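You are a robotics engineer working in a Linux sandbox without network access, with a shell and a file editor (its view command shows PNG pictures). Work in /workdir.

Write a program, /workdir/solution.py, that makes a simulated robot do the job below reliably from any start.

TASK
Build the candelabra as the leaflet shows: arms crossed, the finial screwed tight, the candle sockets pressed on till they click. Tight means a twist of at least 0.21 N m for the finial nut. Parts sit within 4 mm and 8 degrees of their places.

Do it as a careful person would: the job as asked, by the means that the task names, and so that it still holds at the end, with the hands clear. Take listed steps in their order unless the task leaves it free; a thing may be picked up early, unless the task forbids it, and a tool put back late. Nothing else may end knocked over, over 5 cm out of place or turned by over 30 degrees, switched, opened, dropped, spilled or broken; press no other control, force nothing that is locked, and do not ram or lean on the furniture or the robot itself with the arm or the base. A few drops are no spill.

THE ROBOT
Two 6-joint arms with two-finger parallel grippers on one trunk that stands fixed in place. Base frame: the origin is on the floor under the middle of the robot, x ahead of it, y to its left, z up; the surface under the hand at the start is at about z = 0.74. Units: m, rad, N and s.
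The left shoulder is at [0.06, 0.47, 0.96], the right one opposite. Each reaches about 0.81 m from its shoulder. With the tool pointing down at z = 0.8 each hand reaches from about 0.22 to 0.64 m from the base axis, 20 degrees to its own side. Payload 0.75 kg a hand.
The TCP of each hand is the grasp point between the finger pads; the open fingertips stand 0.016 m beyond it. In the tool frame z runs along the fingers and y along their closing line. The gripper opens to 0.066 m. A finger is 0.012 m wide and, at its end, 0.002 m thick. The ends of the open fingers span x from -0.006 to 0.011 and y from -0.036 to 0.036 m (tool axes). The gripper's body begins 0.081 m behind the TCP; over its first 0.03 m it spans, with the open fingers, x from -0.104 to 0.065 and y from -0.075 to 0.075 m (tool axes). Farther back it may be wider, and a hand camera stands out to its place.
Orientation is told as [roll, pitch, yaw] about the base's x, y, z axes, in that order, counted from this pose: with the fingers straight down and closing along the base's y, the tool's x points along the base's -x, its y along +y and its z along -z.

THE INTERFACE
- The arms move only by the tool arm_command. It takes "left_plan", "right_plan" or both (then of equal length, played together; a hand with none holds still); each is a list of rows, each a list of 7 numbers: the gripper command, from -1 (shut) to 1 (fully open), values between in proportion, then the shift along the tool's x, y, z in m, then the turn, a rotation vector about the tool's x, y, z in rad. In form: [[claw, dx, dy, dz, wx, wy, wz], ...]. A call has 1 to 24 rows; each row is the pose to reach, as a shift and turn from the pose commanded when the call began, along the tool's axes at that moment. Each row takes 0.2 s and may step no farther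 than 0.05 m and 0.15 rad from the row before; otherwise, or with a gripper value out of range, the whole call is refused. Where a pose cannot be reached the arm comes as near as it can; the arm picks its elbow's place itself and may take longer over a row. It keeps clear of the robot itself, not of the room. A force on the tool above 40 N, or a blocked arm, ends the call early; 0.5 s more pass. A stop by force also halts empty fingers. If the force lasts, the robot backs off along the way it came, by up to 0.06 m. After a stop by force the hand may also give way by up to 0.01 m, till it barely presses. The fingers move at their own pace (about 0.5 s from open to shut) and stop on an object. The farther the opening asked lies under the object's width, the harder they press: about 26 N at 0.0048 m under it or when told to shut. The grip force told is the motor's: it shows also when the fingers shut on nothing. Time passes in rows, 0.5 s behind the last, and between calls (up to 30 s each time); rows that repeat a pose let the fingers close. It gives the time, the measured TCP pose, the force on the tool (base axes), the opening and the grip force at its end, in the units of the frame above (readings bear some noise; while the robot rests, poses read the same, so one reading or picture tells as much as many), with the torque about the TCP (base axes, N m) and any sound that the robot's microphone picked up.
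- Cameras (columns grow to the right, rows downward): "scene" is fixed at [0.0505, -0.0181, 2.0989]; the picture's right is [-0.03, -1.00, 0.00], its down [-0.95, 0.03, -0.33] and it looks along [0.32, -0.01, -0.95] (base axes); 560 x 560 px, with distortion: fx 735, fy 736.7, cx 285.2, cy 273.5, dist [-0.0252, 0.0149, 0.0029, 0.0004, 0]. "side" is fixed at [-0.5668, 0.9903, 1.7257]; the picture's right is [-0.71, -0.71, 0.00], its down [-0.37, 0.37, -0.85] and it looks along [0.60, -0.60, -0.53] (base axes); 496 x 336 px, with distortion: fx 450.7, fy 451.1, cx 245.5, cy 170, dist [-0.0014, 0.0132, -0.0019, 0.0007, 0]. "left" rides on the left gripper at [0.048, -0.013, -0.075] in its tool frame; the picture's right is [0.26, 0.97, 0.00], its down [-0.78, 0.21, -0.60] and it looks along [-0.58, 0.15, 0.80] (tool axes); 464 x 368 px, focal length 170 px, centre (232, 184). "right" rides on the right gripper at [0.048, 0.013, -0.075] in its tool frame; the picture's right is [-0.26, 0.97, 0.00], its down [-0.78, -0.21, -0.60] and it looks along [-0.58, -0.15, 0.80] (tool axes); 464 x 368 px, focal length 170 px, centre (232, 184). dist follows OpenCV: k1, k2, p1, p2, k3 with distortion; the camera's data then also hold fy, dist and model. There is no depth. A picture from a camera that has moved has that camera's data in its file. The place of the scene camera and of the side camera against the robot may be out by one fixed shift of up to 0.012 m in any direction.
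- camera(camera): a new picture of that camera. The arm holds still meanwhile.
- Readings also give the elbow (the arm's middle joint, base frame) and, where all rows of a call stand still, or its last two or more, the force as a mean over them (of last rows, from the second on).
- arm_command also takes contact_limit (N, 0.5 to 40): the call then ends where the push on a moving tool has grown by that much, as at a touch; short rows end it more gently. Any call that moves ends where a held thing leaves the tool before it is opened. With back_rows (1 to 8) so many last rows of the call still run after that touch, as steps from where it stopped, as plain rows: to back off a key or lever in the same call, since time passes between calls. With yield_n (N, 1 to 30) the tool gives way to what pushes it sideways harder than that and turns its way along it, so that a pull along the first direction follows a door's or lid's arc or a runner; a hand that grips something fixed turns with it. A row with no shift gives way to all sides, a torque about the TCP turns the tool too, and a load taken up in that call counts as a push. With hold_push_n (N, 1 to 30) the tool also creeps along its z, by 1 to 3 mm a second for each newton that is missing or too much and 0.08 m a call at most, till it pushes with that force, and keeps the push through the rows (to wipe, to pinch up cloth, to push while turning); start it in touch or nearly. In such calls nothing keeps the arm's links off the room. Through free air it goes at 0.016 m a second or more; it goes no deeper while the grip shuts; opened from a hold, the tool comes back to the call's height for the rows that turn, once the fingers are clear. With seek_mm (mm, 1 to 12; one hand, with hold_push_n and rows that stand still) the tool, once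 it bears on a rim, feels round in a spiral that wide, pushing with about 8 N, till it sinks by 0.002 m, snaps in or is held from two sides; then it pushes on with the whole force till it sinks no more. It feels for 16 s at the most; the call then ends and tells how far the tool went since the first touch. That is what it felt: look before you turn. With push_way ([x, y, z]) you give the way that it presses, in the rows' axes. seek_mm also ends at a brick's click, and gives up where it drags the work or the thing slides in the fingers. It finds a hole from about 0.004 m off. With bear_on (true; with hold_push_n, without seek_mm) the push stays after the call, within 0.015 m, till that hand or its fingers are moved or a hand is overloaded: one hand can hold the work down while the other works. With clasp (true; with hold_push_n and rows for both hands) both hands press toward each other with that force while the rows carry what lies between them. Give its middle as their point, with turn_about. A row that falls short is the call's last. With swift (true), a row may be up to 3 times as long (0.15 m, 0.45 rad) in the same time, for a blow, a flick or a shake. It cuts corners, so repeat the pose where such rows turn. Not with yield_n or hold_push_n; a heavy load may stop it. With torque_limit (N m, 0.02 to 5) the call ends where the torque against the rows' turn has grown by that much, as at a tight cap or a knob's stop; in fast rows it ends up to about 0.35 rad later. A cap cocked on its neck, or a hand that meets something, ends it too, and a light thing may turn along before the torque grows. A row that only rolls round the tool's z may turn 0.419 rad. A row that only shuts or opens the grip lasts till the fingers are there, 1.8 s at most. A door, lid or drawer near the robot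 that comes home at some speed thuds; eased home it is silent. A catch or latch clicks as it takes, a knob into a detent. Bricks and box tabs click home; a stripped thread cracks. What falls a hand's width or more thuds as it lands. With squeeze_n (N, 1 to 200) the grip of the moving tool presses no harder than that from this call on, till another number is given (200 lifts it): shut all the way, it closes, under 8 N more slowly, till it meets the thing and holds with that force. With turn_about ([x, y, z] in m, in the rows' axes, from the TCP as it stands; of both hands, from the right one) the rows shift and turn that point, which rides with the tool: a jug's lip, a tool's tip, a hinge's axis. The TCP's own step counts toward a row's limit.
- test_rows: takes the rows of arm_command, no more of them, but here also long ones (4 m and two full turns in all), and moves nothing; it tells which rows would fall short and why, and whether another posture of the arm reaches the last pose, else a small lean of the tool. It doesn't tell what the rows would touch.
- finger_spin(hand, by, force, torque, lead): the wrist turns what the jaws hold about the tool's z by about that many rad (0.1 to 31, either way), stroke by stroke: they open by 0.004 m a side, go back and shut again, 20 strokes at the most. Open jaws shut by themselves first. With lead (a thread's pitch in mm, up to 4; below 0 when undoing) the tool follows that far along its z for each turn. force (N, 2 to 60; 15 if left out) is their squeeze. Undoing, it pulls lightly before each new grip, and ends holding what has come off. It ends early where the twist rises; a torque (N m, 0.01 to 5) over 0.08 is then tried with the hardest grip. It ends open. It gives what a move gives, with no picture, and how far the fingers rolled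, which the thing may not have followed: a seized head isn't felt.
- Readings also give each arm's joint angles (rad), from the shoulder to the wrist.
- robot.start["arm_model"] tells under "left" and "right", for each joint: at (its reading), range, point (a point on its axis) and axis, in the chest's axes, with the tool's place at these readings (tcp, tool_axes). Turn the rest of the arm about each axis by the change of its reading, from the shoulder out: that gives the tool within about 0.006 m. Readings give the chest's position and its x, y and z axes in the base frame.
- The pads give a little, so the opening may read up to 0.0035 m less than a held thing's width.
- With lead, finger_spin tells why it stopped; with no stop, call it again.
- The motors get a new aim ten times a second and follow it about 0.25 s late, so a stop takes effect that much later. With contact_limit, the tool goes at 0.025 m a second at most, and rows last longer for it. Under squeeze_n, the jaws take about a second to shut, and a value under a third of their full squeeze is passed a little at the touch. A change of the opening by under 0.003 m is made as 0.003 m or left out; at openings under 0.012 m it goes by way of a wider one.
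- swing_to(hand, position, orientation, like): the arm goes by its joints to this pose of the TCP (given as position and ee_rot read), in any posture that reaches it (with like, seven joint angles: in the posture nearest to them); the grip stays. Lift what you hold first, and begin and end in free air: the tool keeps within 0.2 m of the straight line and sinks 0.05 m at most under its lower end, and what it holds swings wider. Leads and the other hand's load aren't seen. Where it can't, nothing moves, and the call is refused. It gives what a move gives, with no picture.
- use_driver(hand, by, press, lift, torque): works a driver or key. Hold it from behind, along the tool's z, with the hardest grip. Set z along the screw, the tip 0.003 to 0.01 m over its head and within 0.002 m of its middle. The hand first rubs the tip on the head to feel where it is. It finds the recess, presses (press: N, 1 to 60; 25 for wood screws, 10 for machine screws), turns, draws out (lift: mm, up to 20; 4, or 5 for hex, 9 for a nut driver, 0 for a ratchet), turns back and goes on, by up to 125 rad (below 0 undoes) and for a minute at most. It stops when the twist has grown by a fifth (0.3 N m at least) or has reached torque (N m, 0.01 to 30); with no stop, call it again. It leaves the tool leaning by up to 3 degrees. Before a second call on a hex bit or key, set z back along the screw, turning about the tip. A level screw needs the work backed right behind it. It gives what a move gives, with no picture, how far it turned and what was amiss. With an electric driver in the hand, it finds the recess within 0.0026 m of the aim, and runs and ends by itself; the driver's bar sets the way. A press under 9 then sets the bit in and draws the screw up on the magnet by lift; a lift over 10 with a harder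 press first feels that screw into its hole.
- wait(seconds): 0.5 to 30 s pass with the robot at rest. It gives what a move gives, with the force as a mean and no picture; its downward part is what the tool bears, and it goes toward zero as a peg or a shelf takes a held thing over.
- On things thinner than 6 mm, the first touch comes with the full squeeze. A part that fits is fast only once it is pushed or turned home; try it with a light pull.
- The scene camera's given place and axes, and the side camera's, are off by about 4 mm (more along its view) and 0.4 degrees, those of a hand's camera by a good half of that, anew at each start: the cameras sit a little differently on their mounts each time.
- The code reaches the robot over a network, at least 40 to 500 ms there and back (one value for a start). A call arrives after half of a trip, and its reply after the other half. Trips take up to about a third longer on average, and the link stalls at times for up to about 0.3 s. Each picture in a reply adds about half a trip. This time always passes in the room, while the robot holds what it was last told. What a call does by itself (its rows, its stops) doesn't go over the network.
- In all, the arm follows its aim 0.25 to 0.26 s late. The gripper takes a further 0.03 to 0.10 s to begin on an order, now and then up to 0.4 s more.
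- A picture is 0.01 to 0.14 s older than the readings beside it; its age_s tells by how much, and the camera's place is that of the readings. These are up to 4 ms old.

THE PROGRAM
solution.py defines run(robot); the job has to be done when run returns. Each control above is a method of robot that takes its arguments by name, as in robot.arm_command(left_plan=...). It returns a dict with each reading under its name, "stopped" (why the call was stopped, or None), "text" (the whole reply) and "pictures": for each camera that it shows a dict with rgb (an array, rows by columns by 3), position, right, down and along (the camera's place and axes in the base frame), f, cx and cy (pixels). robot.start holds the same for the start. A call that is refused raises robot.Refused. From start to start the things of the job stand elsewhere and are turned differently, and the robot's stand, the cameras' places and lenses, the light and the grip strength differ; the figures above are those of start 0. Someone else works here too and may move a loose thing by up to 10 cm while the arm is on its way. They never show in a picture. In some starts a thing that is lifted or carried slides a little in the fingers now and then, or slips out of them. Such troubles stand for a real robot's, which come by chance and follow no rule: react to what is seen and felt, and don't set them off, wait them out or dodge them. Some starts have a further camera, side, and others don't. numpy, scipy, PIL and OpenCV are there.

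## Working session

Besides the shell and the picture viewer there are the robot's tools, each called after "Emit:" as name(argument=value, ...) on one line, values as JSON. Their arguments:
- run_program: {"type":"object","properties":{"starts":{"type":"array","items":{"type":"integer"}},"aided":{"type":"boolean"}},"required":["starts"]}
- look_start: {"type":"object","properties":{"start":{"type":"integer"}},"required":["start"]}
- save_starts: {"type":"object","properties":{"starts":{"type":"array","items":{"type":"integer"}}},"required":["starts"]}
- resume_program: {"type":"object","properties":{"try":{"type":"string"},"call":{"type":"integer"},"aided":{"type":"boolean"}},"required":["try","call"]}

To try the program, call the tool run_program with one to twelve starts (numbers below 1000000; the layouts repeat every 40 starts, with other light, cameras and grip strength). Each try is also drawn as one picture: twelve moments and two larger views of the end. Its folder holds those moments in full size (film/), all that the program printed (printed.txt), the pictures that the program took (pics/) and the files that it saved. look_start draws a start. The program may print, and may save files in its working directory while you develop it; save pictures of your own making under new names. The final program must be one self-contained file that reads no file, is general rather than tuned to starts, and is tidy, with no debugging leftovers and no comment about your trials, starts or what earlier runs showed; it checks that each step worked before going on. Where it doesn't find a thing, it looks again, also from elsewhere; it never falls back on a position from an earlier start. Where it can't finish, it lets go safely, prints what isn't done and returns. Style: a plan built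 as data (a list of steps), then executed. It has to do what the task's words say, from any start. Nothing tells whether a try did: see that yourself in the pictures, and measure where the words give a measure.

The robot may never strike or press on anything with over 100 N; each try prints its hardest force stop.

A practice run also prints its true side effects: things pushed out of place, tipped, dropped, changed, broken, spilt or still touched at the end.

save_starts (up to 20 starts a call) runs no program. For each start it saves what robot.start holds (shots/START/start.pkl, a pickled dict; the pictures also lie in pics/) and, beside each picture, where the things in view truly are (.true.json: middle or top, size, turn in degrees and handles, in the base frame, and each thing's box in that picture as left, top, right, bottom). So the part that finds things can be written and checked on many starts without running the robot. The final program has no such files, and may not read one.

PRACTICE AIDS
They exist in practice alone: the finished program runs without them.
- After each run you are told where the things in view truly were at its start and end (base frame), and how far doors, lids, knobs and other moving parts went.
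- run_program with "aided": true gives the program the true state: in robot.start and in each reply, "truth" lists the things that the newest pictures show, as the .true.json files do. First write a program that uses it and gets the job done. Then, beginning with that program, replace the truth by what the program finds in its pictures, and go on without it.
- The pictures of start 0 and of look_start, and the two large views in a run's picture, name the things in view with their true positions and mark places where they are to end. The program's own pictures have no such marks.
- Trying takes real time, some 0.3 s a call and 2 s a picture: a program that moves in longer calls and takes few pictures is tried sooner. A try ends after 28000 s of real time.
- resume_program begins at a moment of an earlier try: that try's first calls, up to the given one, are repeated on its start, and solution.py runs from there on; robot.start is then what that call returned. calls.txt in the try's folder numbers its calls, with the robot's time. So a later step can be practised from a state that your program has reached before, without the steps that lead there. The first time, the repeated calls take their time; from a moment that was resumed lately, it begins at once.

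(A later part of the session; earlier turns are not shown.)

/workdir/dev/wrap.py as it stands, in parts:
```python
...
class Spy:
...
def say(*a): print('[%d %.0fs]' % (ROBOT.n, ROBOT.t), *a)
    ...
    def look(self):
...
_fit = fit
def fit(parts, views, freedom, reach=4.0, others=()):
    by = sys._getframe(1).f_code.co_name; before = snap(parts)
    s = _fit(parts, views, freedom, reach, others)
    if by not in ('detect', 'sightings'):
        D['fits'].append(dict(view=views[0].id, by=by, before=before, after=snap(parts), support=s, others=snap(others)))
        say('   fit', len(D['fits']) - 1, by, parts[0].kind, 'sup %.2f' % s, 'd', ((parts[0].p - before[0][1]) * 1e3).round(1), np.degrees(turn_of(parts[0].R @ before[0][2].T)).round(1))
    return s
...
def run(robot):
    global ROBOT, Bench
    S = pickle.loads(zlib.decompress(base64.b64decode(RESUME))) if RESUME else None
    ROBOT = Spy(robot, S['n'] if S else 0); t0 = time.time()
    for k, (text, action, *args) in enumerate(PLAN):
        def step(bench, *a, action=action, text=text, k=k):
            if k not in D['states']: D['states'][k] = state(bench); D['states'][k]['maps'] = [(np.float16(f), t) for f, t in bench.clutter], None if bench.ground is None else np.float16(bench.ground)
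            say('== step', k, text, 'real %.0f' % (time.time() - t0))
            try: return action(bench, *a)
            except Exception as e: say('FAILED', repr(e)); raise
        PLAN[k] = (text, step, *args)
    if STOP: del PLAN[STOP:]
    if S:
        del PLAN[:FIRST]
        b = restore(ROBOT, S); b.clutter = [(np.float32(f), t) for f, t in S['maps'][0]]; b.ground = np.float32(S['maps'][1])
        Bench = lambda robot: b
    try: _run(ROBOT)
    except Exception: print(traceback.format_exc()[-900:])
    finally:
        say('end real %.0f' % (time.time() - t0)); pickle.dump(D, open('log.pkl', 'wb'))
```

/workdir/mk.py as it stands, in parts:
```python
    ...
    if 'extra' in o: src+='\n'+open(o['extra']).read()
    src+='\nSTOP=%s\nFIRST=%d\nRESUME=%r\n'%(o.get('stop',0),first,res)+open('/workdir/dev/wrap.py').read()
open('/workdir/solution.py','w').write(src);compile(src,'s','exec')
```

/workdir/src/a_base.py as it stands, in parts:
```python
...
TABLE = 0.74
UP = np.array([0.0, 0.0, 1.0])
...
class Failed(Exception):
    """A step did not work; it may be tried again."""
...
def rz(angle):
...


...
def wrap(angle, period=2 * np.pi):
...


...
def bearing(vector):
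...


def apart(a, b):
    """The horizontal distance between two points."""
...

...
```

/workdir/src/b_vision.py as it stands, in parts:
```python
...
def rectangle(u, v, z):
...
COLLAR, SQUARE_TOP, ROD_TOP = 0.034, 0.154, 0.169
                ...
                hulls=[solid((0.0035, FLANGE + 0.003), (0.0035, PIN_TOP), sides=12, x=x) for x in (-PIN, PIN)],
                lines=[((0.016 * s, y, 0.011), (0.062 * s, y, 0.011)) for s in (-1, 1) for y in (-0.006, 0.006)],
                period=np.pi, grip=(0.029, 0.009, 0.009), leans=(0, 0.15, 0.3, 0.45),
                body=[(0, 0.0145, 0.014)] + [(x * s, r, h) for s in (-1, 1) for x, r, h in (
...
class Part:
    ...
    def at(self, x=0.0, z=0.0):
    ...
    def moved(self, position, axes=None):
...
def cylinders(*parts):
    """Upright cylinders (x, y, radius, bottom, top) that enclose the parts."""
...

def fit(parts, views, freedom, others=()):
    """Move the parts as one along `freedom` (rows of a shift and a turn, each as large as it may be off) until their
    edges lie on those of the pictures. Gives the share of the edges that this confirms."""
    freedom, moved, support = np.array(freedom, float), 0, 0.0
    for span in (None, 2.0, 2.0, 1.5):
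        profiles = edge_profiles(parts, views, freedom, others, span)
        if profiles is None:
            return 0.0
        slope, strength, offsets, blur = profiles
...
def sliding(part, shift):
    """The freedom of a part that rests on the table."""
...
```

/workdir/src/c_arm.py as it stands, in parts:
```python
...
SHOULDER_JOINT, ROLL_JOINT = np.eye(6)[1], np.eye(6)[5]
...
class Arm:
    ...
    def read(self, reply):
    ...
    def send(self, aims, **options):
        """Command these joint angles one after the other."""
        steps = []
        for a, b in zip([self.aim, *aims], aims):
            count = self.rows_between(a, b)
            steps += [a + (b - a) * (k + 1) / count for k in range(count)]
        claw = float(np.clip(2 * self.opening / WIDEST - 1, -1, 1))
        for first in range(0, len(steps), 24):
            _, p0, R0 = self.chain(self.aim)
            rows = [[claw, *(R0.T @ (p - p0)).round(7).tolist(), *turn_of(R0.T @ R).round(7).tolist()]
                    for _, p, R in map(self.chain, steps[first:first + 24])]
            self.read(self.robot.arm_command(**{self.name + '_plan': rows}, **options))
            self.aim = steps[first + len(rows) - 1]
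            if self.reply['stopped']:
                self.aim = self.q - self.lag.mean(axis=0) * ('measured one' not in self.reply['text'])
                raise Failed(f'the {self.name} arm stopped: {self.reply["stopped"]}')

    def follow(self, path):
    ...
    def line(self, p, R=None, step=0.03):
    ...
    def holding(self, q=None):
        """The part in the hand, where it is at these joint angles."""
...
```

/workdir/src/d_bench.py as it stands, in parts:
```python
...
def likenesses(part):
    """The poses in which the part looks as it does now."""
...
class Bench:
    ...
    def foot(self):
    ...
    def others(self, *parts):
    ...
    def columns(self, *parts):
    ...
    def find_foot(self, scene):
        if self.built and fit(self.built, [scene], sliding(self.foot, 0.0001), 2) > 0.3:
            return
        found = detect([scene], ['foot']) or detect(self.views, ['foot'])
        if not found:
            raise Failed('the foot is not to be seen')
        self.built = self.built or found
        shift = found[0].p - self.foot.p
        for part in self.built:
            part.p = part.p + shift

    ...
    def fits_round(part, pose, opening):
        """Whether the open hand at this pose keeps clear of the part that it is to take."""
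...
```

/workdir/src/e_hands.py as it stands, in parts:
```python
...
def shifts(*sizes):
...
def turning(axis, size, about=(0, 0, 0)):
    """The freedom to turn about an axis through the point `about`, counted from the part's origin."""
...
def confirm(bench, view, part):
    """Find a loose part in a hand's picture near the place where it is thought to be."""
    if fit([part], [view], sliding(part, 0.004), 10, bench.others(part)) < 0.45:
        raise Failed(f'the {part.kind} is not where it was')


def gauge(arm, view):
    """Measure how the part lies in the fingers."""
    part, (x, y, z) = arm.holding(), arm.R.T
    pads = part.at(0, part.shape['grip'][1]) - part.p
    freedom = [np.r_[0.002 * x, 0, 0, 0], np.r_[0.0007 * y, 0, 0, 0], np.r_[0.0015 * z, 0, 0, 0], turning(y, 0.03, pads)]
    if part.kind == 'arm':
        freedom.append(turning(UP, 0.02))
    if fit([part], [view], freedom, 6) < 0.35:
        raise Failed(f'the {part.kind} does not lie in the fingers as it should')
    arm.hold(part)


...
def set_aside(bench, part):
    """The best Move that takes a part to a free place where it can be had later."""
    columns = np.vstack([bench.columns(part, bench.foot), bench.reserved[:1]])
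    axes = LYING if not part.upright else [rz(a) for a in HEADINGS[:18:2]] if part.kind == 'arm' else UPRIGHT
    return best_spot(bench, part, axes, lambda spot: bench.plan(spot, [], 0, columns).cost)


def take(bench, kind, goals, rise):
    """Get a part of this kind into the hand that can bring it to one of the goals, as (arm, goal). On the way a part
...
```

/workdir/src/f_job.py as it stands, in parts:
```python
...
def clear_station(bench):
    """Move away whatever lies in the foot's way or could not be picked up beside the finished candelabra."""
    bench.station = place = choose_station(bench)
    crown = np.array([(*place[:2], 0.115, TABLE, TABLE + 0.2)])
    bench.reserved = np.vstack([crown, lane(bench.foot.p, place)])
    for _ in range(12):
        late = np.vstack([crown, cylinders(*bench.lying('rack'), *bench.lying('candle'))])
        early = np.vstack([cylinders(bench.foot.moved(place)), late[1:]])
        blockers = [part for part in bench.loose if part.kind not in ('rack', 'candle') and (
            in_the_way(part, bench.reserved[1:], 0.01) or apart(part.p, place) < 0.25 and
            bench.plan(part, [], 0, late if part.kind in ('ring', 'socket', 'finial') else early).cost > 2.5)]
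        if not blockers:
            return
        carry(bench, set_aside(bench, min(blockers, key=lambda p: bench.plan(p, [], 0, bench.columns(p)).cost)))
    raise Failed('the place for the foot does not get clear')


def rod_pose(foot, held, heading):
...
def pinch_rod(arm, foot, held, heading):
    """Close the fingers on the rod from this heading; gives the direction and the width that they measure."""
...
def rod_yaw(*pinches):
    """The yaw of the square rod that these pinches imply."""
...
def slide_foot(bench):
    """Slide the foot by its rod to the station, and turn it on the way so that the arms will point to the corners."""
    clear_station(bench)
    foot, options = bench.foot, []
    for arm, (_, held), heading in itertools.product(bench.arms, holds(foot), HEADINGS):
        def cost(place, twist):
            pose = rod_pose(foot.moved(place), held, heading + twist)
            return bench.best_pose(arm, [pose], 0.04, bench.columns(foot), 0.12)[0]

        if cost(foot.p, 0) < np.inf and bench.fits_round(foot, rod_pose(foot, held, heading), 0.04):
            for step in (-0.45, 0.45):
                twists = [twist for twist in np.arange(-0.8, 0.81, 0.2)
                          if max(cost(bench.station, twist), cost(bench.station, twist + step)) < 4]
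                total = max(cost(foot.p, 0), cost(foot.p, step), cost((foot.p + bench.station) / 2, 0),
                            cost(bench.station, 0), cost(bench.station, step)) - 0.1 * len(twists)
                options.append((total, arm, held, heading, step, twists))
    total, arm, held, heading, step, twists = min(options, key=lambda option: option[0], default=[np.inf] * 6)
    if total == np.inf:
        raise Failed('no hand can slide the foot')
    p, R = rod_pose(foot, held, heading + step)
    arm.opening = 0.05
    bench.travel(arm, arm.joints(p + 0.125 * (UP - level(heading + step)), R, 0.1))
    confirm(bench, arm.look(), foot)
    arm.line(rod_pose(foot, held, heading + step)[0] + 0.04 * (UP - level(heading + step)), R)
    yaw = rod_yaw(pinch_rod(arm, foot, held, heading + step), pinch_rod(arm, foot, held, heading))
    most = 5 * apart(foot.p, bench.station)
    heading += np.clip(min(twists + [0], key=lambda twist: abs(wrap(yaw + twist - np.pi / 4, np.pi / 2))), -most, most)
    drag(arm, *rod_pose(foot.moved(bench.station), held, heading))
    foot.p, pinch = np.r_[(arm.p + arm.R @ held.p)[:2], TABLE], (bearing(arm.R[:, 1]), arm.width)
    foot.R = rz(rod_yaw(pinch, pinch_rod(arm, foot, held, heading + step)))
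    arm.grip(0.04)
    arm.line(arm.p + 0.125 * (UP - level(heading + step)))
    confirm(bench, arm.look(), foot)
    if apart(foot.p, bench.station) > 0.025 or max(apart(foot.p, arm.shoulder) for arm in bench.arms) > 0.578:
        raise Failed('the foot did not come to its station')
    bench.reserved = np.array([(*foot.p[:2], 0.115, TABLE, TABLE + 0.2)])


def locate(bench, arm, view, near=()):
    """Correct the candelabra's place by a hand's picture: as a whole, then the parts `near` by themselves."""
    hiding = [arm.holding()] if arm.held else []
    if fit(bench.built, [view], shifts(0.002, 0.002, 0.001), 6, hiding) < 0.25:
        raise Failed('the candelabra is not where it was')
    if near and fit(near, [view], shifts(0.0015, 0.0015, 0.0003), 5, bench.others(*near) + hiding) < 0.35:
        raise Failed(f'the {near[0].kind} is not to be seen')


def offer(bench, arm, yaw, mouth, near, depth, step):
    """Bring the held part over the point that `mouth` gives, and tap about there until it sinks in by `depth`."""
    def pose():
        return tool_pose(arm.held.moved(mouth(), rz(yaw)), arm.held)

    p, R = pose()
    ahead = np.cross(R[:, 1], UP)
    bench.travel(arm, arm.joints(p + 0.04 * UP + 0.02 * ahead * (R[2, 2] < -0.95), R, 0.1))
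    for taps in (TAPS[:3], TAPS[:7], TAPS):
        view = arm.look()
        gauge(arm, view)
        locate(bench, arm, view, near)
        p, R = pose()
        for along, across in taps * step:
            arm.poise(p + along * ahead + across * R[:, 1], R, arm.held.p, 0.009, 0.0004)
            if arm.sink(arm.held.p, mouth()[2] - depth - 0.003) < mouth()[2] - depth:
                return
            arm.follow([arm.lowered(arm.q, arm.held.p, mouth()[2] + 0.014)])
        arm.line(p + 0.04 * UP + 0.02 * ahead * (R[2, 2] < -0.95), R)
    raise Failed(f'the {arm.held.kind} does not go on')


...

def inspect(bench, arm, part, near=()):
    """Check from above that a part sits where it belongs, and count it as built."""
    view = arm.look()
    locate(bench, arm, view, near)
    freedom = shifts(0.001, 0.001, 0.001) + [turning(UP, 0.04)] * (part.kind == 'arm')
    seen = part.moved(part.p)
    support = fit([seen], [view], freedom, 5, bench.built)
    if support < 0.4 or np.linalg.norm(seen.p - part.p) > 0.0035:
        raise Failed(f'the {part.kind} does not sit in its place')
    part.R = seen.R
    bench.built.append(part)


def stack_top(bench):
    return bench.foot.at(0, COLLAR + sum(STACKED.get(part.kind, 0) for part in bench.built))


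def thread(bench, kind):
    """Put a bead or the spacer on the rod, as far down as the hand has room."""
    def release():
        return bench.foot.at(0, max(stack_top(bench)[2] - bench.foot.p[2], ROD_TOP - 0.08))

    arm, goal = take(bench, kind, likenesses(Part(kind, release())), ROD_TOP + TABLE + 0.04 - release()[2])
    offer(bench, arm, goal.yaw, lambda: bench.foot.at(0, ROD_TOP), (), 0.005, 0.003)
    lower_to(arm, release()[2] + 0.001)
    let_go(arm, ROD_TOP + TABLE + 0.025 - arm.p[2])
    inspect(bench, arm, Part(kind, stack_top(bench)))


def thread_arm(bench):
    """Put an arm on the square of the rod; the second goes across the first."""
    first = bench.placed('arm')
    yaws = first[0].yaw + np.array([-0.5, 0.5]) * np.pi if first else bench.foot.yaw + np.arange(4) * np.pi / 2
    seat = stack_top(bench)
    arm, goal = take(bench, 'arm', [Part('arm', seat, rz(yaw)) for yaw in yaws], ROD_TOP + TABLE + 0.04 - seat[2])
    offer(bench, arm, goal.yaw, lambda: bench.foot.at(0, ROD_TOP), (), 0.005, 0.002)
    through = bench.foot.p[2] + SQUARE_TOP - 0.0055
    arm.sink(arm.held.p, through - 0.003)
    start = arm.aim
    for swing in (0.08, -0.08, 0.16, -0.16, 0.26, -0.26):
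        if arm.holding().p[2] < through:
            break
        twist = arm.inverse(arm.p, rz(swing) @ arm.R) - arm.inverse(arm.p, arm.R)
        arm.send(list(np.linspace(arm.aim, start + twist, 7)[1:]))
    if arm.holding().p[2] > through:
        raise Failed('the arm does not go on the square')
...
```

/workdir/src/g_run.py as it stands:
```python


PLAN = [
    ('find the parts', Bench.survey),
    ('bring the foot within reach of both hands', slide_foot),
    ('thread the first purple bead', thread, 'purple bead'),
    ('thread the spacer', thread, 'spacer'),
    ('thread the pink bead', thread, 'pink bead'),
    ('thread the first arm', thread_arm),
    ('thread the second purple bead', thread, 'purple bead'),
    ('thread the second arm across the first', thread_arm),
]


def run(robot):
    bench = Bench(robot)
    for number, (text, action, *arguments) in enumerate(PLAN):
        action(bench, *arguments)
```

```bash
cd /workdir; python - <<'E'
s=open('src/d_bench.py').read()
s=s.replace("if self.built and fit(self.built, [scene], sliding(self.foot, 0.0001), 2) > 0.3:","if self.built and fit([self.foot.moved(self.foot.p)], [scene], sliding(self.foot, 0.003), self.built[1:]) > 0.45:")
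s=s.replace("self.built = self.built or found\n","self.built = self.built or [found[0], Part('rod', found[0].p)]\n")
open('src/d_bench.py','w').write(s)
s=open('src/e_hands.py').read()
s=s.replace("if fit([part], [view], sliding(part, 0.004), 10, bench.others(part)) < 0.45:","if fit([part], [view], sliding(part, 0.005), bench.others(part)) < 0.45:")
s=s.replace("freedom = [np.r_[0.002 * x, 0, 0, 0],","freedom = [np.r_[0.003 * x, 0, 0, 0],")
s=s.replace("fit([part], [view], freedom, 6)","fit([part], [view], freedom)")
s=s.replace("bench.columns(part, bench.foot), bench.reserved[:1]","bench.columns(part, *bench.built), bench.reserved[:1]")
open('src/e_hands.py','w').write(s)
s=open('src/f_job.py').read()
s=s.replace("cylinders(bench.foot.moved(place)), late[1:]","cylinders(*(part.moved(place) for part in bench.built)), late[1:]")
s=s.replace("bench.columns(foot), 0.12)","bench.columns(*bench.built), 0.12)")
s=s.replace(""" and bench.fits_round(foot, rod_pose(foot, held, heading), 0.04):""",":")
s=s.replace("""    confirm(bench, arm.look(), foot)
    arm.line(rod_pose""","""    locate(bench, arm, arm.look())
    arm.line(rod_pose""")
s=s.replace("""    foot.p, pinch = np.r_[(arm.p + arm.R @ held.p)[:2], TABLE], (bearing(arm.R[:, 1]), arm.width)
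    foot.R = rz(rod_yaw(pinch, pinch_rod(arm, foot, held, heading + step)))
""","""    foot.p = rod.p = np.r_[(arm.p + arm.R @ held.p)[:2], TABLE]
    foot.R = rod.R = rz(rod_yaw((bearing(arm.R[:, 1]), arm.width), pinch_rod(arm, foot, held, heading + step)))
""")
s=s.replace("""    confirm(bench, arm.look(), foot)
    if apart(foot.p, bench.station)""","""    locate(bench, arm, arm.look())
    if apart(foot.p, bench.station)""")
s=s.replace("foot, options = bench.foot, []","(foot, rod), options = bench.built, []")
a=s.index('def locate(');b=s.index('def offer(')
s=s[:a]+'''def locate(bench, arm, view, near=()):
    """Correct the candelabra's place by a hand's picture: as a whole, then the parts `near` by themselves."""
    hiding = [arm.holding()] if arm.held else []
    fit(bench.built, [view], shifts(0.007, 0.007), hiding)
    if fit(bench.built, [view], shifts(0.001, 0.001, 0.0015), hiding) < 0.35:
        raise Failed('the candelabra is not where it was')
    hiding += [part for part in bench.others(*near) if part.kind != 'arm']
    if near and fit(near, [view], shifts(0.002, 0.002), hiding) < 0.35:
        raise Failed(f'the {near[0].kind} is not to be seen')


'''+s[b:]
a=s.index('def inspect(');b=s.index('def stack_top(')
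s=s[:a]+'''def inspect(bench, arm, part, near=()):
    """Count a part as built, and check from above that it sits where it belongs."""
    view = arm.look()
    bench.built.append(part)
    locate(bench, arm, view, [*near, part] if near else ())
    if part.kind == 'arm':
        fit([part], [view], [turning(UP, 0.06)], bench.others(part))
    seen = part.moved(part.p)
    support = fit([seen], [view], shifts(0.001, 0.001, 0.001), bench.others(part))
    if support < 0.4 or np.linalg.norm(seen.p - part.p) > 0.0035:
        bench.built.remove(part)
        raise Failed(f'the {part.kind} does not sit in its place')


'''+s[b:]
open('src/f_job.py','w').write(s)
s=open('dev/wrap.py').read()
s=s.replace("def fit(parts, views, freedom, reach=4.0, others=()):","def fit(parts, views, freedom, others=()):").replace("_fit(parts, views, freedom, reach, others)","_fit(parts, views, freedom, others)")
s=s.replace("""    except Exception: print(traceback.format_exc()[-900:])""","""    except Failed: pass
    except Exception: print(traceback.format_exc()[-900:])""")
open('dev/wrap.py','w').write(s)
E
python t_cal.py | grep med; grep -n "fit(" src/*.py | grep -v def; ./mk.py dev
```

```text
0 84 [15, 4, 3, 6, 4, 2, 3, 2, 4, 6, 5, 5, 4, 6, 4, 4, 7] med 0.32 out 5 2.790147304534912
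0 83 [15, 4, 3, 6, 4, 2, 3, 2, 4, 6, 5, 5, 4, 5, 4, 4, 7] med 0.25 out 4 3.849039316177368
5 69 [15, 5, 5, 5, 3, 4, 5, 2, 4, 1, 3, 2, 2, 2, 4, 2, 5] med 0.22 out 1 2.705821990966797
5 71 [15, 6, 4, 5, 3, 5, 5, 2, 5, 1, 3, 2, 2, 2, 4, 2, 5] med 0.21 out 1 3.9632015228271484
11 60 [2, 3, 3, 3, 3, 6, 6, 3, 5, 3, 4, 3, 4, 4, 3, 1, 4] med 0.22 out 0 2.665969133377075
11 59 [3, 3, 3, 3, 3, 4, 6, 3, 5, 3, 4, 3, 4, 4, 3, 1, 4] med 0.19 out 0 3.6024272441864014
39 79 [15, 5, 3, 4, 5, 4, 4, 3, 5, 4, 4, 4, 5, 4, 3, 3, 4] med 0.27 out 6 3.101381301879883
39 81 [15, 6, 3, 4, 6, 4, 4, 3, 5, 4, 4, 4, 5, 4, 3, 3, 4] med 0.27 out 4 3.961326837539673
src/b_vision.py:363:                part.score = score * fit([part], views, sliding(part, 0.002))
src/c_arm.py:264:            if fit([twin], [view], sliding(twin, reach / 1.8 * np.linalg.norm(part.p - view.c) / view.f)) > 0.5:
src/c_arm.py:297:    return np.linalg.norm(misfit(x)[:2 * len(sights)].reshape(-1, 2), axis=1) * 0.45
src/d_bench.py:140:        if self.built and fit([self.foot.moved(self.foot.p)], [scene], sliding(self.foot, 0.003), self.built[1:]) > 0.45:
src/e_hands.py:20:    if fit([part], [view], sliding(part, 0.005), bench.others(part)) < 0.45:
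src/e_hands.py:31:    if fit([part], [view], freedom) < 0.35:
src/f_job.py:129:    fit(bench.built, [view], shifts(0.007, 0.007), hiding)
src/f_job.py:130:    if fit(bench.built, [view], shifts(0.001, 0.001, 0.0015), hiding) < 0.35:
src/f_job.py:133:    if near and fit(near, [view], shifts(0.002, 0.002), hiding) < 0.35:
src/f_job.py:171:        fit([part], [view], [turning(UP, 0.06)], bench.others(part))
src/f_job.py:173:    support = fit([seen], [view], shifts(0.001, 0.001, 0.001), bench.others(part))
```

Emit:
run_program(starts=[0], aided=true)

```text
start 0: the program ran to its end; ended at 441 s after 299 calls; force stops 0; side effects: none; picture: runs/033_start0/film.png
truly, at the start (base frame, m): candelabra foot middle [0.476, -0.028, 0.824], turned 102.0 degrees; faceted bead middle [0.638, 0.089, 0.754], turned 77.0 degrees; gem spacer middle [0.512, 0.29, 0.746], turned 156.0 degrees; faceted bead middle [0.577, 0.242, 0.754], turned 170.0 degrees; candelabra arm middle [0.465, 0.136, 0.763], turned 2.0 degrees; faceted bead middle [0.325, 0.05, 0.754], turned 138.0 degrees; candelabra arm middle [0.401, 0.219, 0.763], turned 10.0 degrees; drip ring middle [0.337, -0.157, 0.747], turned -95.0 degrees; taper candle middle [0.538, -0.201, 0.8], turned -102.0 degrees; drip ring middle [0.609, -0.083, 0.747], turned -5.0 degrees; taper candle middle [0.527, -0.252, 0.8], turned -102.0 degrees; drip ring middle [0.317, -0.032, 0.747], turned 162.0 degrees; taper candle middle [0.516, -0.303, 0.8], turned -102.0 degrees; drip ring middle [0.61, 0.0, 0.747], turned 157.0 degrees; taper candle middle [0.505, -0.353, 0.8], turned -102.0 degrees; finial nut middle [0.331, 0.359, 0.755], turned -145.0 degrees
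truly, at the end (base frame, m): candelabra foot middle [0.321, -0.001, 0.824], turned 122.0 degrees; faceted bead middle [0.638, 0.089, 0.754], turned 77.0 degrees; gem spacer middle [0.32, -0.001, 0.808], turned 83.0 degrees; faceted bead middle [0.32, -0.001, 0.829], turned 92.0 degrees; candelabra arm middle [0.445, 0.165, 0.763], turned 0.0 degrees; faceted bead middle [0.321, -0.001, 0.788], turned 68.0 degrees; candelabra arm middle [0.401, 0.219, 0.763], turned 10.0 degrees; drip ring middle [0.337, -0.157, 0.747], turned -95.0 degrees; taper candle middle [0.538, -0.201, 0.8], turned -102.0 degrees; drip ring middle [0.609, -0.083, 0.747], turned -5.0 degrees; taper candle middle [0.527, -0.252, 0.8], turned -102.0 degrees; drip ring middle [0.431, -0.168, 0.747], turned -15.0 degrees; taper candle middle [0.516, -0.303, 0.8], turned -102.0 degrees; drip ring middle [0.61, 0.0, 0.747], turned 157.0 degrees; taper candle middle [0.505, -0.353, 0.8], turned -102.0 degrees; finial nut middle [0.331, 0.359, 0.755], turned -145.0 degrees
 -0.   0. ] [0. 0. 0.]
[184 319s]    fit 34 locate foot sup 0.76 d [-0.  0.  0.] [0. 0. 0.]
[184 319s]    fit 35 inspect pink bead sup 0.68 d [-0.5 -0.2 -0. ] [0. 0. 0.]
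[184 319s] == step 5 thread the first arm real 118
[184 319s]   pick arm [0.4683 0.1319] left cost 0.04 lean 0.00 -> [0.45 0.16 0.74]
[186 324s]    fit 36 confirm arm sup 0.80 d [0.7 0.  0. ] [ 0.   0.  -0.2]
[194 334s]    fit 37 gauge arm sup 0.80 d [ 0.6 -0.4 -1. ] [-0.2 -0.4  0.1]
[194 334s]   held [ 0.9 -0.1 19.2] w 0.0283 gf 25.8
[196 335s]    fit 38 gauge arm sup 0.88 d [ 0.6 -0.2 -0.4] [-0.8 -1.4  0.1]
[207 346s]    fit 39 confirm arm sup 0.81 d [-0.9  0.3  0. ] [ 0.   0.  -0.5]
[207 346s]   pick arm [0.4484 0.1601] left cost 0.01 lean 0.00 -> [0.45 0.16 0.74]
[209 348s]    fit 40 confirm arm sup 0.84 d [-0.1 -0.   0. ] [ 0.  0. -0.]
[217 357s]    fit 41 gauge arm sup 0.90 d [ 1.6 -0.9 -0.2] [-0.7 -1.3  0.5]
[217 357s]   held [ 0.2 -0.  18.3] w 0.0283 gf 26.1
[219 358s]    fit 42 gauge arm sup 0.87 d [ 0.4 -0.2 -0.7] [-0.2 -0.3  0. ]
[229 369s]    fit 43 confirm arm sup 0.81 d [-0.7  0.3  0. ] [ 0.   0.  -0.1]
[229 369s]   pick arm [0.4491 0.1603] left cost 0.01 lean 0.00 -> [0.45 0.16 0.74]
[231 372s]    fit 44 confirm arm sup 0.86 d [-0.   0.3  0. ] [ 0.   0.  -0.1]
[239 380s]    fit 45 gauge arm sup 0.65 d [-0.3 -0.1 -1.2] [-0.6 -1.1 -0.1]
[239 380s]   held [ 0.1 -0.3 19.3] w 0.0283 gf 26.5
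[241 382s]    fit 46 gauge arm sup 0.70 d [ 0.4 -0.2 -0.7] [-0.3 -0.5  0. ]
[252 393s]    fit 47 confirm arm sup 0.83 d [-1.   1.1  0. ] [0.  0.  1.2]
[252 393s]   pick arm [0.4487 0.1627] left cost 0.01 lean 0.00 -> [0.45 0.16 0.74]
[254 395s]    fit 48 confirm arm sup 0.80 d [0.5 0.1 0. ] [ 0.  0. -0.]
[264 405s]    fit 49 gauge arm sup 0.85 d [-0.6  0.2 -1.3] [-0.3 -0.6 -0.1]
[264 405s]   held [ 0.6 -0.1 19.6] w 0.0283 gf 25.9
[266 407s]    fit 50 gauge arm sup 0.82 d [ 0.5 -0.2 -1. ] [-0.3 -0.5 -0. ]
[277 418s]    fit 51 confirm arm sup 0.84 d [-0.2 -0.2  0. ] [0.  0.  1.9]
[277 418s]   pick arm [0.4481 0.1594] left cost 0.01 lean 0.00 -> [0.45 0.16 0.74]
[279 420s]    fit 52 confirm arm sup 0.81 d [ 0.  -0.1  0. ] [ 0.  0. -0.]
[287 429s]    fit 53 gauge arm sup 0.84 d [ 0.4 -0.2 -0.7] [-0.7 -1.3 -0.1]
[287 429s]   held [-1.3 -0.1 18.7] w 0.0283 gf 26.2
[289 430s]    fit 54 gauge arm sup 0.91 d [ 0.5 -0.1 -0.7] [-0.3 -0.5  0.1]
[299 441s]    fit 55 confirm arm sup 0.84 d [-0.7  0.3  0. ] [0. 0. 0.]
[299 441s] FAILED Failed('the arm cannot be brought to its place')
[299 441s] end real 169
```

```bash
cd /workdir; python show.py 033 fits360 36 37 38 41; grep -E "sink|inspect|step" runs/033_start0/printed.txt | cut -c1-200
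```

```text
[0 0s] == step 0 find the parts real 0
[51 89s] == step 1 bring the foot within reach of both hands real 42
[122 214s] == step 2 thread the first purple bead real 82
[141 253s]    sink from [ 0.3227 -0.0042  0.9137] to [ 0.3214 -0.0025  0.8973] want 0.9010 F [-2.4, 3.8, -1.3]
[145 259s]    fit 19 inspect purple bead sup 0.97 d [-0.  -0.4 -0.1] [0. 0. 0.]
[145 259s] == step 3 thread the spacer real 96
[163 286s]    sink from [ 0.3226 -0.004   0.907 ] to [ 0.3226 -0.0036  0.8972] want 0.8999 F [-4.0, 6.2, -1.2]
[167 292s]    fit 27 inspect spacer sup 0.84 d [0.1 0.3 0. ] [0. 0. 0.]
[167 292s] == step 4 thread the pink bead real 108
[180 314s]    sink from [ 0.3227 -0.0055  0.9148] to [ 0.3226 -0.005   0.8971] want 0.8998 F [-0.7, 1.5, 0.1]
[184 319s]    fit 35 inspect pink bead sup 0.68 d [-0.5 -0.2 -0. ] [0. 0. 0.]
[184 319s] == step 5 thread the first arm real 118
```

View /workdir/v/m.png

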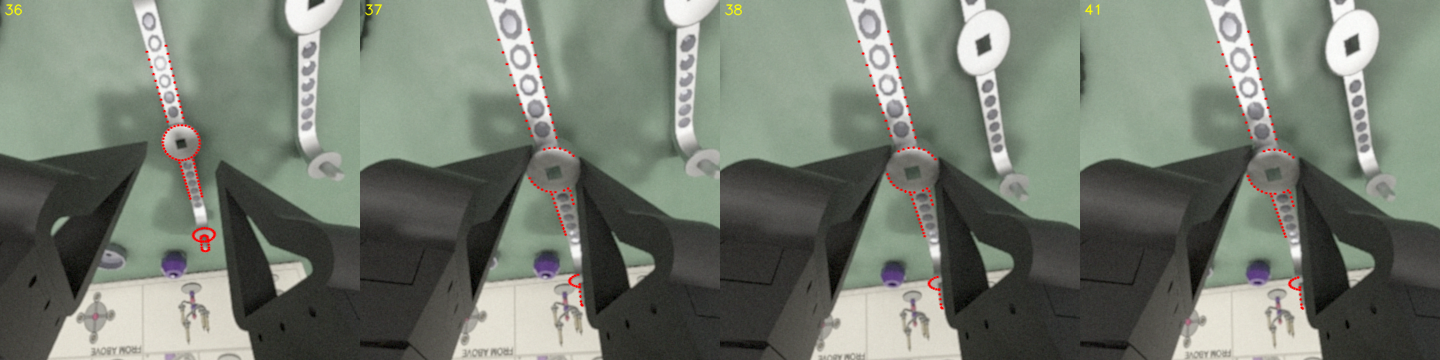

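```bash
cd /workdir; python - <<'E'
s=open('src/b_vision.py').read()
s=s.replace("""                lines=[((0.016 * s, y, 0.011), (0.062 * s, y, 0.011)) for s in (-1, 1) for y in (-0.006, 0.006)],
""","""                lines=rectangle(0.004, 0.004, 0.014) + [((0.016 * s, y, 0.011), (0.062 * s, y, 0.011))
                                                        for s in (-1, 1) for y in (-0.006, 0.006)],
""")
open('src/b_vision.py','w').write(s)
s=open('src/c_arm.py').read()
s=s.replace("""                raise Failed(f'the {self.name} arm stopped: {self.reply["stopped"]}')
""","""                if 'torque_limit' in options:
                    return
                raise Failed(f'the {self.name} arm stopped: {self.reply["stopped"]}')
""")
open('src/c_arm.py','w').write(s)
s=open('src/f_job.py').read()
s=s.replace("""    arm, goal = take(bench, kind, likenesses(Part(kind, release())), ROD_TOP + TABLE + 0.04 - release()[2])
""","""    arm, goal = take(bench, kind, likenesses(Part(kind, release() + 0.01 * UP)), ROD_TOP + TABLE + 0.03 - release()[2])
""")
s=s.replace("""    seat = stack_top(bench)
""","""    seat = stack_top(bench) + 0.01 * UP
""")
s+='''

def screw_finial(bench):
    """Set the finial on the rod's thread and screw it down, stroke by stroke, until it is tight."""
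    arm, goal = take(bench, 'finial', likenesses(Part('finial', bench.foot.at(0, ROD_TOP))), 0.04)
    offer(bench, arm, goal.yaw, lambda: bench.foot.at(0, ROD_TOP), (), 0.002, 0.0015)
'''
open('src/f_job.py','w').write(s)
s=open('src/g_run.py').read()
s=s.replace("""thread_arm),
]""","""thread_arm),
    ('screw the finial tight', screw_finial),
]""")
open('src/g_run.py','w').write(s)
E
./mk.py dev from=runs/033_start0:5
```

```text
resume at call 184 316136
```

Emit:
resume_program(try="runs/033_start0", call=184, aided=true)

```text
start 0: the program ran to its end; ended at 484 s after 109 calls; force stops 0; side effects: cb finial is still touched; picture: runs/034_start0/film.png
truly, at the start (base frame, m): candelabra foot middle [0.476, -0.028, 0.824], turned 102.0 degrees; faceted bead middle [0.638, 0.089, 0.754], turned 77.0 degrees; gem spacer middle [0.512, 0.29, 0.746], turned 156.0 degrees; faceted bead middle [0.577, 0.242, 0.754], turned 170.0 degrees; candelabra arm middle [0.465, 0.136, 0.763], turned 2.0 degrees; faceted bead middle [0.325, 0.05, 0.754], turned 138.0 degrees; candelabra arm middle [0.401, 0.219, 0.763], turned 10.0 degrees; drip ring middle [0.337, -0.157, 0.747], turned -95.0 degrees; taper candle middle [0.538, -0.201, 0.8], turned -102.0 degrees; drip ring middle [0.609, -0.083, 0.747], turned -5.0 degrees; taper candle middle [0.527, -0.252, 0.8], turned -102.0 degrees; drip ring middle [0.317, -0.032, 0.747], turned 162.0 degrees; taper candle middle [0.516, -0.303, 0.8], turned -102.0 degrees; drip ring middle [0.61, 0.0, 0.747], turned 157.0 degrees; taper candle middle [0.505, -0.353, 0.8], turned -102.0 degrees; finial nut middle [0.331, 0.359, 0.755], turned -145.0 degrees
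truly, at the end (base frame, m): candelabra foot middle [0.32, -0.001, 0.824], turned 122.0 degrees; faceted bead middle [0.321, -0.001, 0.871], turned -23.0 degrees; gem spacer middle [0.32, -0.001, 0.808], turned 83.0 degrees; faceted bead middle [0.32, -0.001, 0.829], turned 92.0 degrees; candelabra arm middle [0.32, -0.001, 0.866], turned -58.0 degrees; faceted bead middle [0.32, -0.001, 0.788], turned 68.0 degrees; candelabra arm middle [0.32, -0.001, 0.908], turned -148.0 degrees; drip ring middle [0.337, -0.157, 0.747], turned -95.0 degrees; taper candle middle [0.538, -0.201, 0.8], turned -102.0 degrees; drip ring middle [0.609, -0.083, 0.747], turned -5.0 degrees; taper candle middle [0.527, -0.252, 0.8], turned -102.0 degrees; drip ring middle [0.431, -0.168, 0.747], turned -15.0 degrees; taper candle middle [0.516, -0.303, 0.8], turned -102.0 degrees; drip ring middle [0.61, 0.0, 0.747], turned 157.0 degrees; taper candle middle [0.505, -0.353, 0.8], turned -102.0 degrees; finial nut middle [0.321, -0.001, 0.927], turned -50.0 degrees
996] want 0.9013 F [0.7, 0.3, 0.8]
[232 393s]    fit 14 locate foot sup 0.67 d [-0.1  0.5  0. ] [0. 0. 0.]
[232 393s]    fit 15 locate foot sup 0.65 d [0.1 0.3 0.4] [0. 0. 0.]
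[232 393s]    fit 16 inspect purple bead sup 0.95 d [-0.3 -0.1  0.1] [0. 0. 0.]
[232 393s] == step 7 thread the second arm across the first real 32
[232 393s]   pick arm [0.405  0.2157] left cost 0.51 lean 0.15 -> [ 0.3228 -0.0029  0.8957]
[234 397s]    fit 17 confirm arm sup 0.83 d [-0.7  0.8  0. ] [ 0.   0.  -0.5]
[242 405s]    fit 18 gauge arm sup 0.76 d [-0.9 -0.3 -0.6] [-0.7  0.9  0.7]
[242 405s]   held [ 2.  -0.3 19.5] w 0.0283 gf 26.0
[245 412s]    fit 19 gauge arm sup 0.77 d [-0.   0.  -0.3] [ 0.3 -0.2 -0.5]
[245 412s]    fit 20 locate foot sup 0.74 d [ 0.4 -1.3  0. ] [0. 0. 0.]
[245 412s]    fit 21 locate foot sup 0.75 d [ 0.   0.1 -0.4] [0. 0. 0.]
[249 420s]    sink from [ 0.3232 -0.0044  0.9129] to [ 0.3229 -0.0028  0.8983] want 0.9013 F [-1.8, 2.8, -0.9]
[250 421s]    sink from [ 0.3229 -0.0028  0.8983] to [ 0.3238 -0.0024  0.8868] want 0.8858 F [0.4, -1.9, 1.0]
[254 426s]    fit 22 locate foot sup 0.73 d [0.1 0.2 0. ] [0. 0. 0.]
[254 426s]    fit 23 locate foot sup 0.74 d [ 0.1  0.2 -0.8] [0. 0. 0.]
[254 426s]    fit 24 inspect arm sup 0.81 d [0. 0. 0.] [ 0.  0. -0.]
[254 426s]    fit 25 inspect arm sup 0.82 d [ 0.1 -0.1 -0.1] [0. 0. 0.]
[254 426s] == step 8 screw the finial tight real 46
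[254 426s]   pick finial [0.3175 0.3428] left cost 1.29 lean 0.67 -> [0.36 0.31 0.74]
[256 431s]    fit 26 confirm finial sup 0.73 d [0.6 0.  0. ] [ 0.  -0.  -0.3]
[266 441s]    fit 27 gauge finial sup 0.82 d [-0.1 -0.4  0.5] [ 0.2 -0.4  0. ]
[266 441s]   held [17.1 -0.3 20.8] w 0.0283 gf 25.7
[268 445s]    fit 28 gauge finial sup 0.86 d [ 0.2 -0.3  0.1] [ 0.1 -0.1  0. ]
[278 456s]    fit 29 confirm finial sup 0.57 d [-0.1  1.1  0. ] [0. 0. 0.]
[278 456s]   pick finial [0.3619 0.3073] left cost 0.25 lean 0.00 -> [ 0.3234 -0.0037  0.9085]
[280 459s]    fit 30 confirm finial sup 0.57 d [-2.  -1.2  0. ] [0. 0. 0.]
[285 465s]    fit 31 gauge finial sup 0.71 d [ 0.1  0.1 -0.6] [-0.  0. -0.]
[285 465s]   held [-0.1 -0.  28.5] w 0.0283 gf 26.5
[288 474s]    fit 32 gauge finial sup 0.86 d [-0.  -0.1  0.3] [-0.4 -0.3 -0. ]
[288 474s]    fit 33 locate foot sup 0.66 d [-0.5  0.4  0. ] [0. 0. 0.]
[288 474s]    fit 34 locate foot sup 0.71 d [ 0.1 -0.1  1.5] [0. 0. 0.]
[293 484s]    sink from [ 0.3231 -0.0035  0.9142] to [ 0.3224 -0.0029  0.9051] want 0.9050 F [-4.1, 6.4, 4.9]
[293 484s] end real 69
```

```bash
cd /workdir; cat > dev/xlib.py <<'E'
def T(arm, tag=''):
    arm.look(); t = {x['name']: x for x in ROBOT.truth}
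    r = arm.reply; n = arm.name
    say(tag, 'p', (arm.p * 1e3).round(1), 'lag', ((arm.q - arm.aim) * 1e3).round().astype(int), 'q5 %.2f' % arm.q[5], 'F', r[n + '_ft_force'], 'M', r[n + '_wrist_torque'], 'w', arm.width,
        *[(t[k]['centre'], t[k]['foot_top_z'][0], t[k]['yaw'], t[k]['tilt']) for k in ('finial nut',) if k in t], *[(t[k]['centre'][:2], t[k]['yaw']) for k in ('candelabra foot',) if k in t])
E
cat dev/xlib.py > dev/x1.py; cat >> dev/x1.py <<'E'
def exp(bench):
    arm = bench.arms[0]; T(arm, 'start')
    def roll(to, step=.25, **k): arm.send(list(np.linspace(arm.aim, arm.aim + ROLL_JOINT * (to - arm.aim[5]), int(abs(to - arm.aim[5]) / step) + 2)[1:]), **k)
    def pull(tag):
        a = arm.aim.copy(); arm.send(list(np.linspace(a, a - SHOULDER_JOINT * 0.045, 6)[1:])); T(arm, tag); arm.send(list(np.linspace(arm.aim, a, 8)[1:]))
    roll(-2.7); T(arm, 'back')
    for to in (-1.35, 0, 1.35, 2.7): roll(to); T(arm, 'fwd')
    pull('pull'); T(arm, 'down')
PLAN.append(('exp', exp))
E
./mk.py dev from=runs/034_start0:8 extra=dev/x1.py
```

```text
resume at call 254 316116
```

Emit:
resume_program(try="runs/034_start0", call=254, aided=true)

```text
start 0: the program ran to its end; ended at 495 s after 48 calls; force stops 0; side effects: none; picture: runs/035_start0/film.png
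truly, at the start (base frame, m): candelabra foot middle [0.476, -0.028, 0.824], turned 102.0 degrees; faceted bead middle [0.638, 0.089, 0.754], turned 77.0 degrees; gem spacer middle [0.512, 0.29, 0.746], turned 156.0 degrees; faceted bead middle [0.577, 0.242, 0.754], turned 170.0 degrees; candelabra arm middle [0.465, 0.136, 0.763], turned 2.0 degrees; faceted bead middle [0.325, 0.05, 0.754], turned 138.0 degrees; candelabra arm middle [0.401, 0.219, 0.763], turned 10.0 degrees; drip ring middle [0.337, -0.157, 0.747], turned -95.0 degrees; taper candle middle [0.538, -0.201, 0.8], turned -102.0 degrees; drip ring middle [0.609, -0.083, 0.747], turned -5.0 degrees; taper candle middle [0.527, -0.252, 0.8], turned -102.0 degrees; drip ring middle [0.317, -0.032, 0.747], turned 162.0 degrees; taper candle middle [0.516, -0.303, 0.8], turned -102.0 degrees; drip ring middle [0.61, 0.0, 0.747], turned 157.0 degrees; taper candle middle [0.505, -0.353, 0.8], turned -102.0 degrees; finial nut middle [0.331, 0.359, 0.755], turned -145.0 degrees
truly, at the end (base frame, m): candelabra foot middle [0.318, -0.003, 0.824], turned 125.0 degrees; faceted bead middle [0.318, -0.002, 0.871], turned -20.0 degrees; gem spacer middle [0.318, -0.002, 0.808], turned 85.0 degrees; faceted bead middle [0.317, -0.002, 0.829], turned 95.0 degrees; candelabra arm middle [0.318, -0.003, 0.866], turned -55.0 degrees; faceted bead middle [0.318, -0.003, 0.788], turned 71.0 degrees; candelabra arm middle [0.318, -0.003, 0.908], turned -145.0 degrees; drip ring middle [0.337, -0.157, 0.747], turned -95.0 degrees; taper candle middle [0.538, -0.201, 0.8], turned -102.0 degrees; drip ring middle [0.609, -0.083, 0.747], turned -5.0 degrees; taper candle middle [0.527, -0.252, 0.8], turned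 -102.0 degrees; drip ring middle [0.431, -0.168, 0.747], turned -15.0 degrees; taper candle middle [0.516, -0.303, 0.8], turned -102.0 degrees; drip ring middle [0.61, 0.0, 0.747], turned 157.0 degrees; taper candle middle [0.505, -0.353, 0.8], turned -102.0 degrees; finial nut middle [0.318, -0.003, 0.927], turned -137.0 degrees
[257 0s] == step 8 screw the finial tight real 1
[257 0s]   pick finial [0.3175 0.3428] left cost 1.29 lean 0.67 -> [0.36 0.31 0.74]
[259 431s]    fit 0 confirm finial sup 0.77 d [ 0.6 -0.4  0. ] [-0. -0.  0.]
[269 441s]    fit 1 gauge finial sup 0.77 d [ 0.3  0.1 -0.5] [ 0.2 -0.3  0. ]
[269 441s]   held [20.6 -0.1 26.4] w 0.0283 gf 25.5
[271 446s]    fit 2 gauge finial sup 0.72 d [0.1 0.2 0.1] [ 0.3 -0.3  0. ]
[281 457s]    fit 3 confirm finial sup 0.74 d [-0.6 -0.6  0. ] [0. 0. 0.]
[281 457s]   pick finial [0.3601 0.3087] left cost 0.26 lean 0.00 -> [ 0.3234 -0.0037  0.9085]
[283 460s]    fit 4 confirm finial sup 0.60 d [-1.1 -1.   0. ] [0. 0. 0.]
[289 467s]    fit 5 gauge finial sup 0.80 d [ 0.8  0.6 -0.2] [ 0.2 -0.2  0. ]
[289 467s]   held [-1.  -0.1 30.8] w 0.0283 gf 26.3
[292 476s]    fit 6 gauge finial sup 0.88 d [-0.1 -0.2  0.1] [-0.5 -0.4  0. ]
[292 476s]    fit 7 locate foot sup 0.64 d [-0.4  0.1  0. ] [0. 0. 0.]
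[292 476s]    fit 8 locate foot sup 0.68 d [ 0.1 -0.1  1.1] [0. 0. 0.]
[300 492s]    sink from [ 0.3232 -0.0042  0.912 ] to [ 0.3223 -0.0034  0.9049] want 0.9046 F [-2.3, 4.8, 7.3]
[300 492s] == step 9 exp real 27
[301 492s] start p [323.4  -4.3 935.5] lag [ 0  0 12  1 -3  0] q5 2.95 F [-2.3, 4.8, 7.3] M [-0.08, 0.01, -0.05] w 0.0281 ([0.321, -0.001, 0.927], 0.905, -42.0, 0) ([0.32, -0.001], 122.0)
[302 495s]   ! arm_command ['stopped in row 10 (left hand): the held thing left the tool; the commanded pose is now the measured one']
[302 495s] FAILED Failed('the left arm stopped: stopped in row 10 (left hand): the held thing left the tool; the commanded pose is now the measured one')
[302 495s] end real 30
```

```bash
cd /workdir; python show.py 035 calls 289 302; ls runs/035_start0/film; tail -n 3 runs/035_start0/calls.txt | cut -c1-300; python show.py 035 fits130 3 4 5 6 8
```

```text
291 l follow [0.3101 0.0087 0.9776] hd -230.4 lag [ 1 12 11 -1 -1 -6] F [-2.2, 4.9, -2.2] M [-0.05, -0.02, 0.03] w 0.0281 26.0
293 l follow [ 0.3239 -0.0065  0.9516] hd -230.5 lag [-7 16  3  0 12 -6] F [-3.5, 5.3, -1.3] M [0.08, 0.07, 0.05] w 0.0281 26.3
294 l poise [ 0.3251 -0.0054  0.9466] hd -230.5 lag [ 1 19 -8 -1 12  1] F [-0.1, 0.4, 0.3] M [0.05, 0.03, 0.01] w 0.0281 26.0
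295 l poise [ 0.3236 -0.0037  0.9448] hd -230.5 lag [ 1 19 -1  0  5  1] F [1.1, -1.9, 0.0] M [-0.04, 0.0, 0.01] w 0.0281 25.5
296 l poise [ 0.3236 -0.0045  0.9453] hd -230.5 lag [ 1 18 -1 -2  8  1] F [0.0, 0.3, 0.2] M [0.02, -0.04, -0.02] w 0.0281 25.9
297 l poise [ 0.3246 -0.0046  0.9433] hd -230.5 lag [ 1 19  4  2  0  1] F [-0.3, -1.2, -0.8] M [-0.1, -0.07, 0.0] w 0.0281 25.6
298 l poise [ 0.325  -0.0057  0.9437] hd -230.5 lag [ 1 18  4 -1 -2  1] F [-1.4, -0.3, -0.7] M [0.0, 0.04, 0.0] w 0.0281 25.3
299 l poise [ 0.324  -0.0048  0.9426] hd -230.5 lag [ 1 18  7 -1  0  1] F [0.4, 0.1, -0.3] M [0.0, -0.02, -0.01] w 0.0281 25.5
300 l sink [ 0.3234 -0.0043  0.9355] hd -230.5 lag [ 0  0 12  1 -3  0] F [-2.3, 4.8, 7.3] M [-0.08, 0.01, -0.05] w 0.0281 26.3
302 l roll [0.3426 0.0086 0.9331] hd -97.2 lag [0 0 0 0 0 0] F [-2.1, 4.3, -0.5] M [-0.07, -0.1, 0.02] w 0.0 18.5
00_319s.png
01_337s.png
02_355s.png
03_355s.png
04_374s.png
05_397s.png
06_418s.png
07_427s.png
08_451s.png
09_451s.png
10_476s.png
11_495s.png
300 491.7 s arm_command
301 491.9 s camera
302 495.1 s arm_command
```

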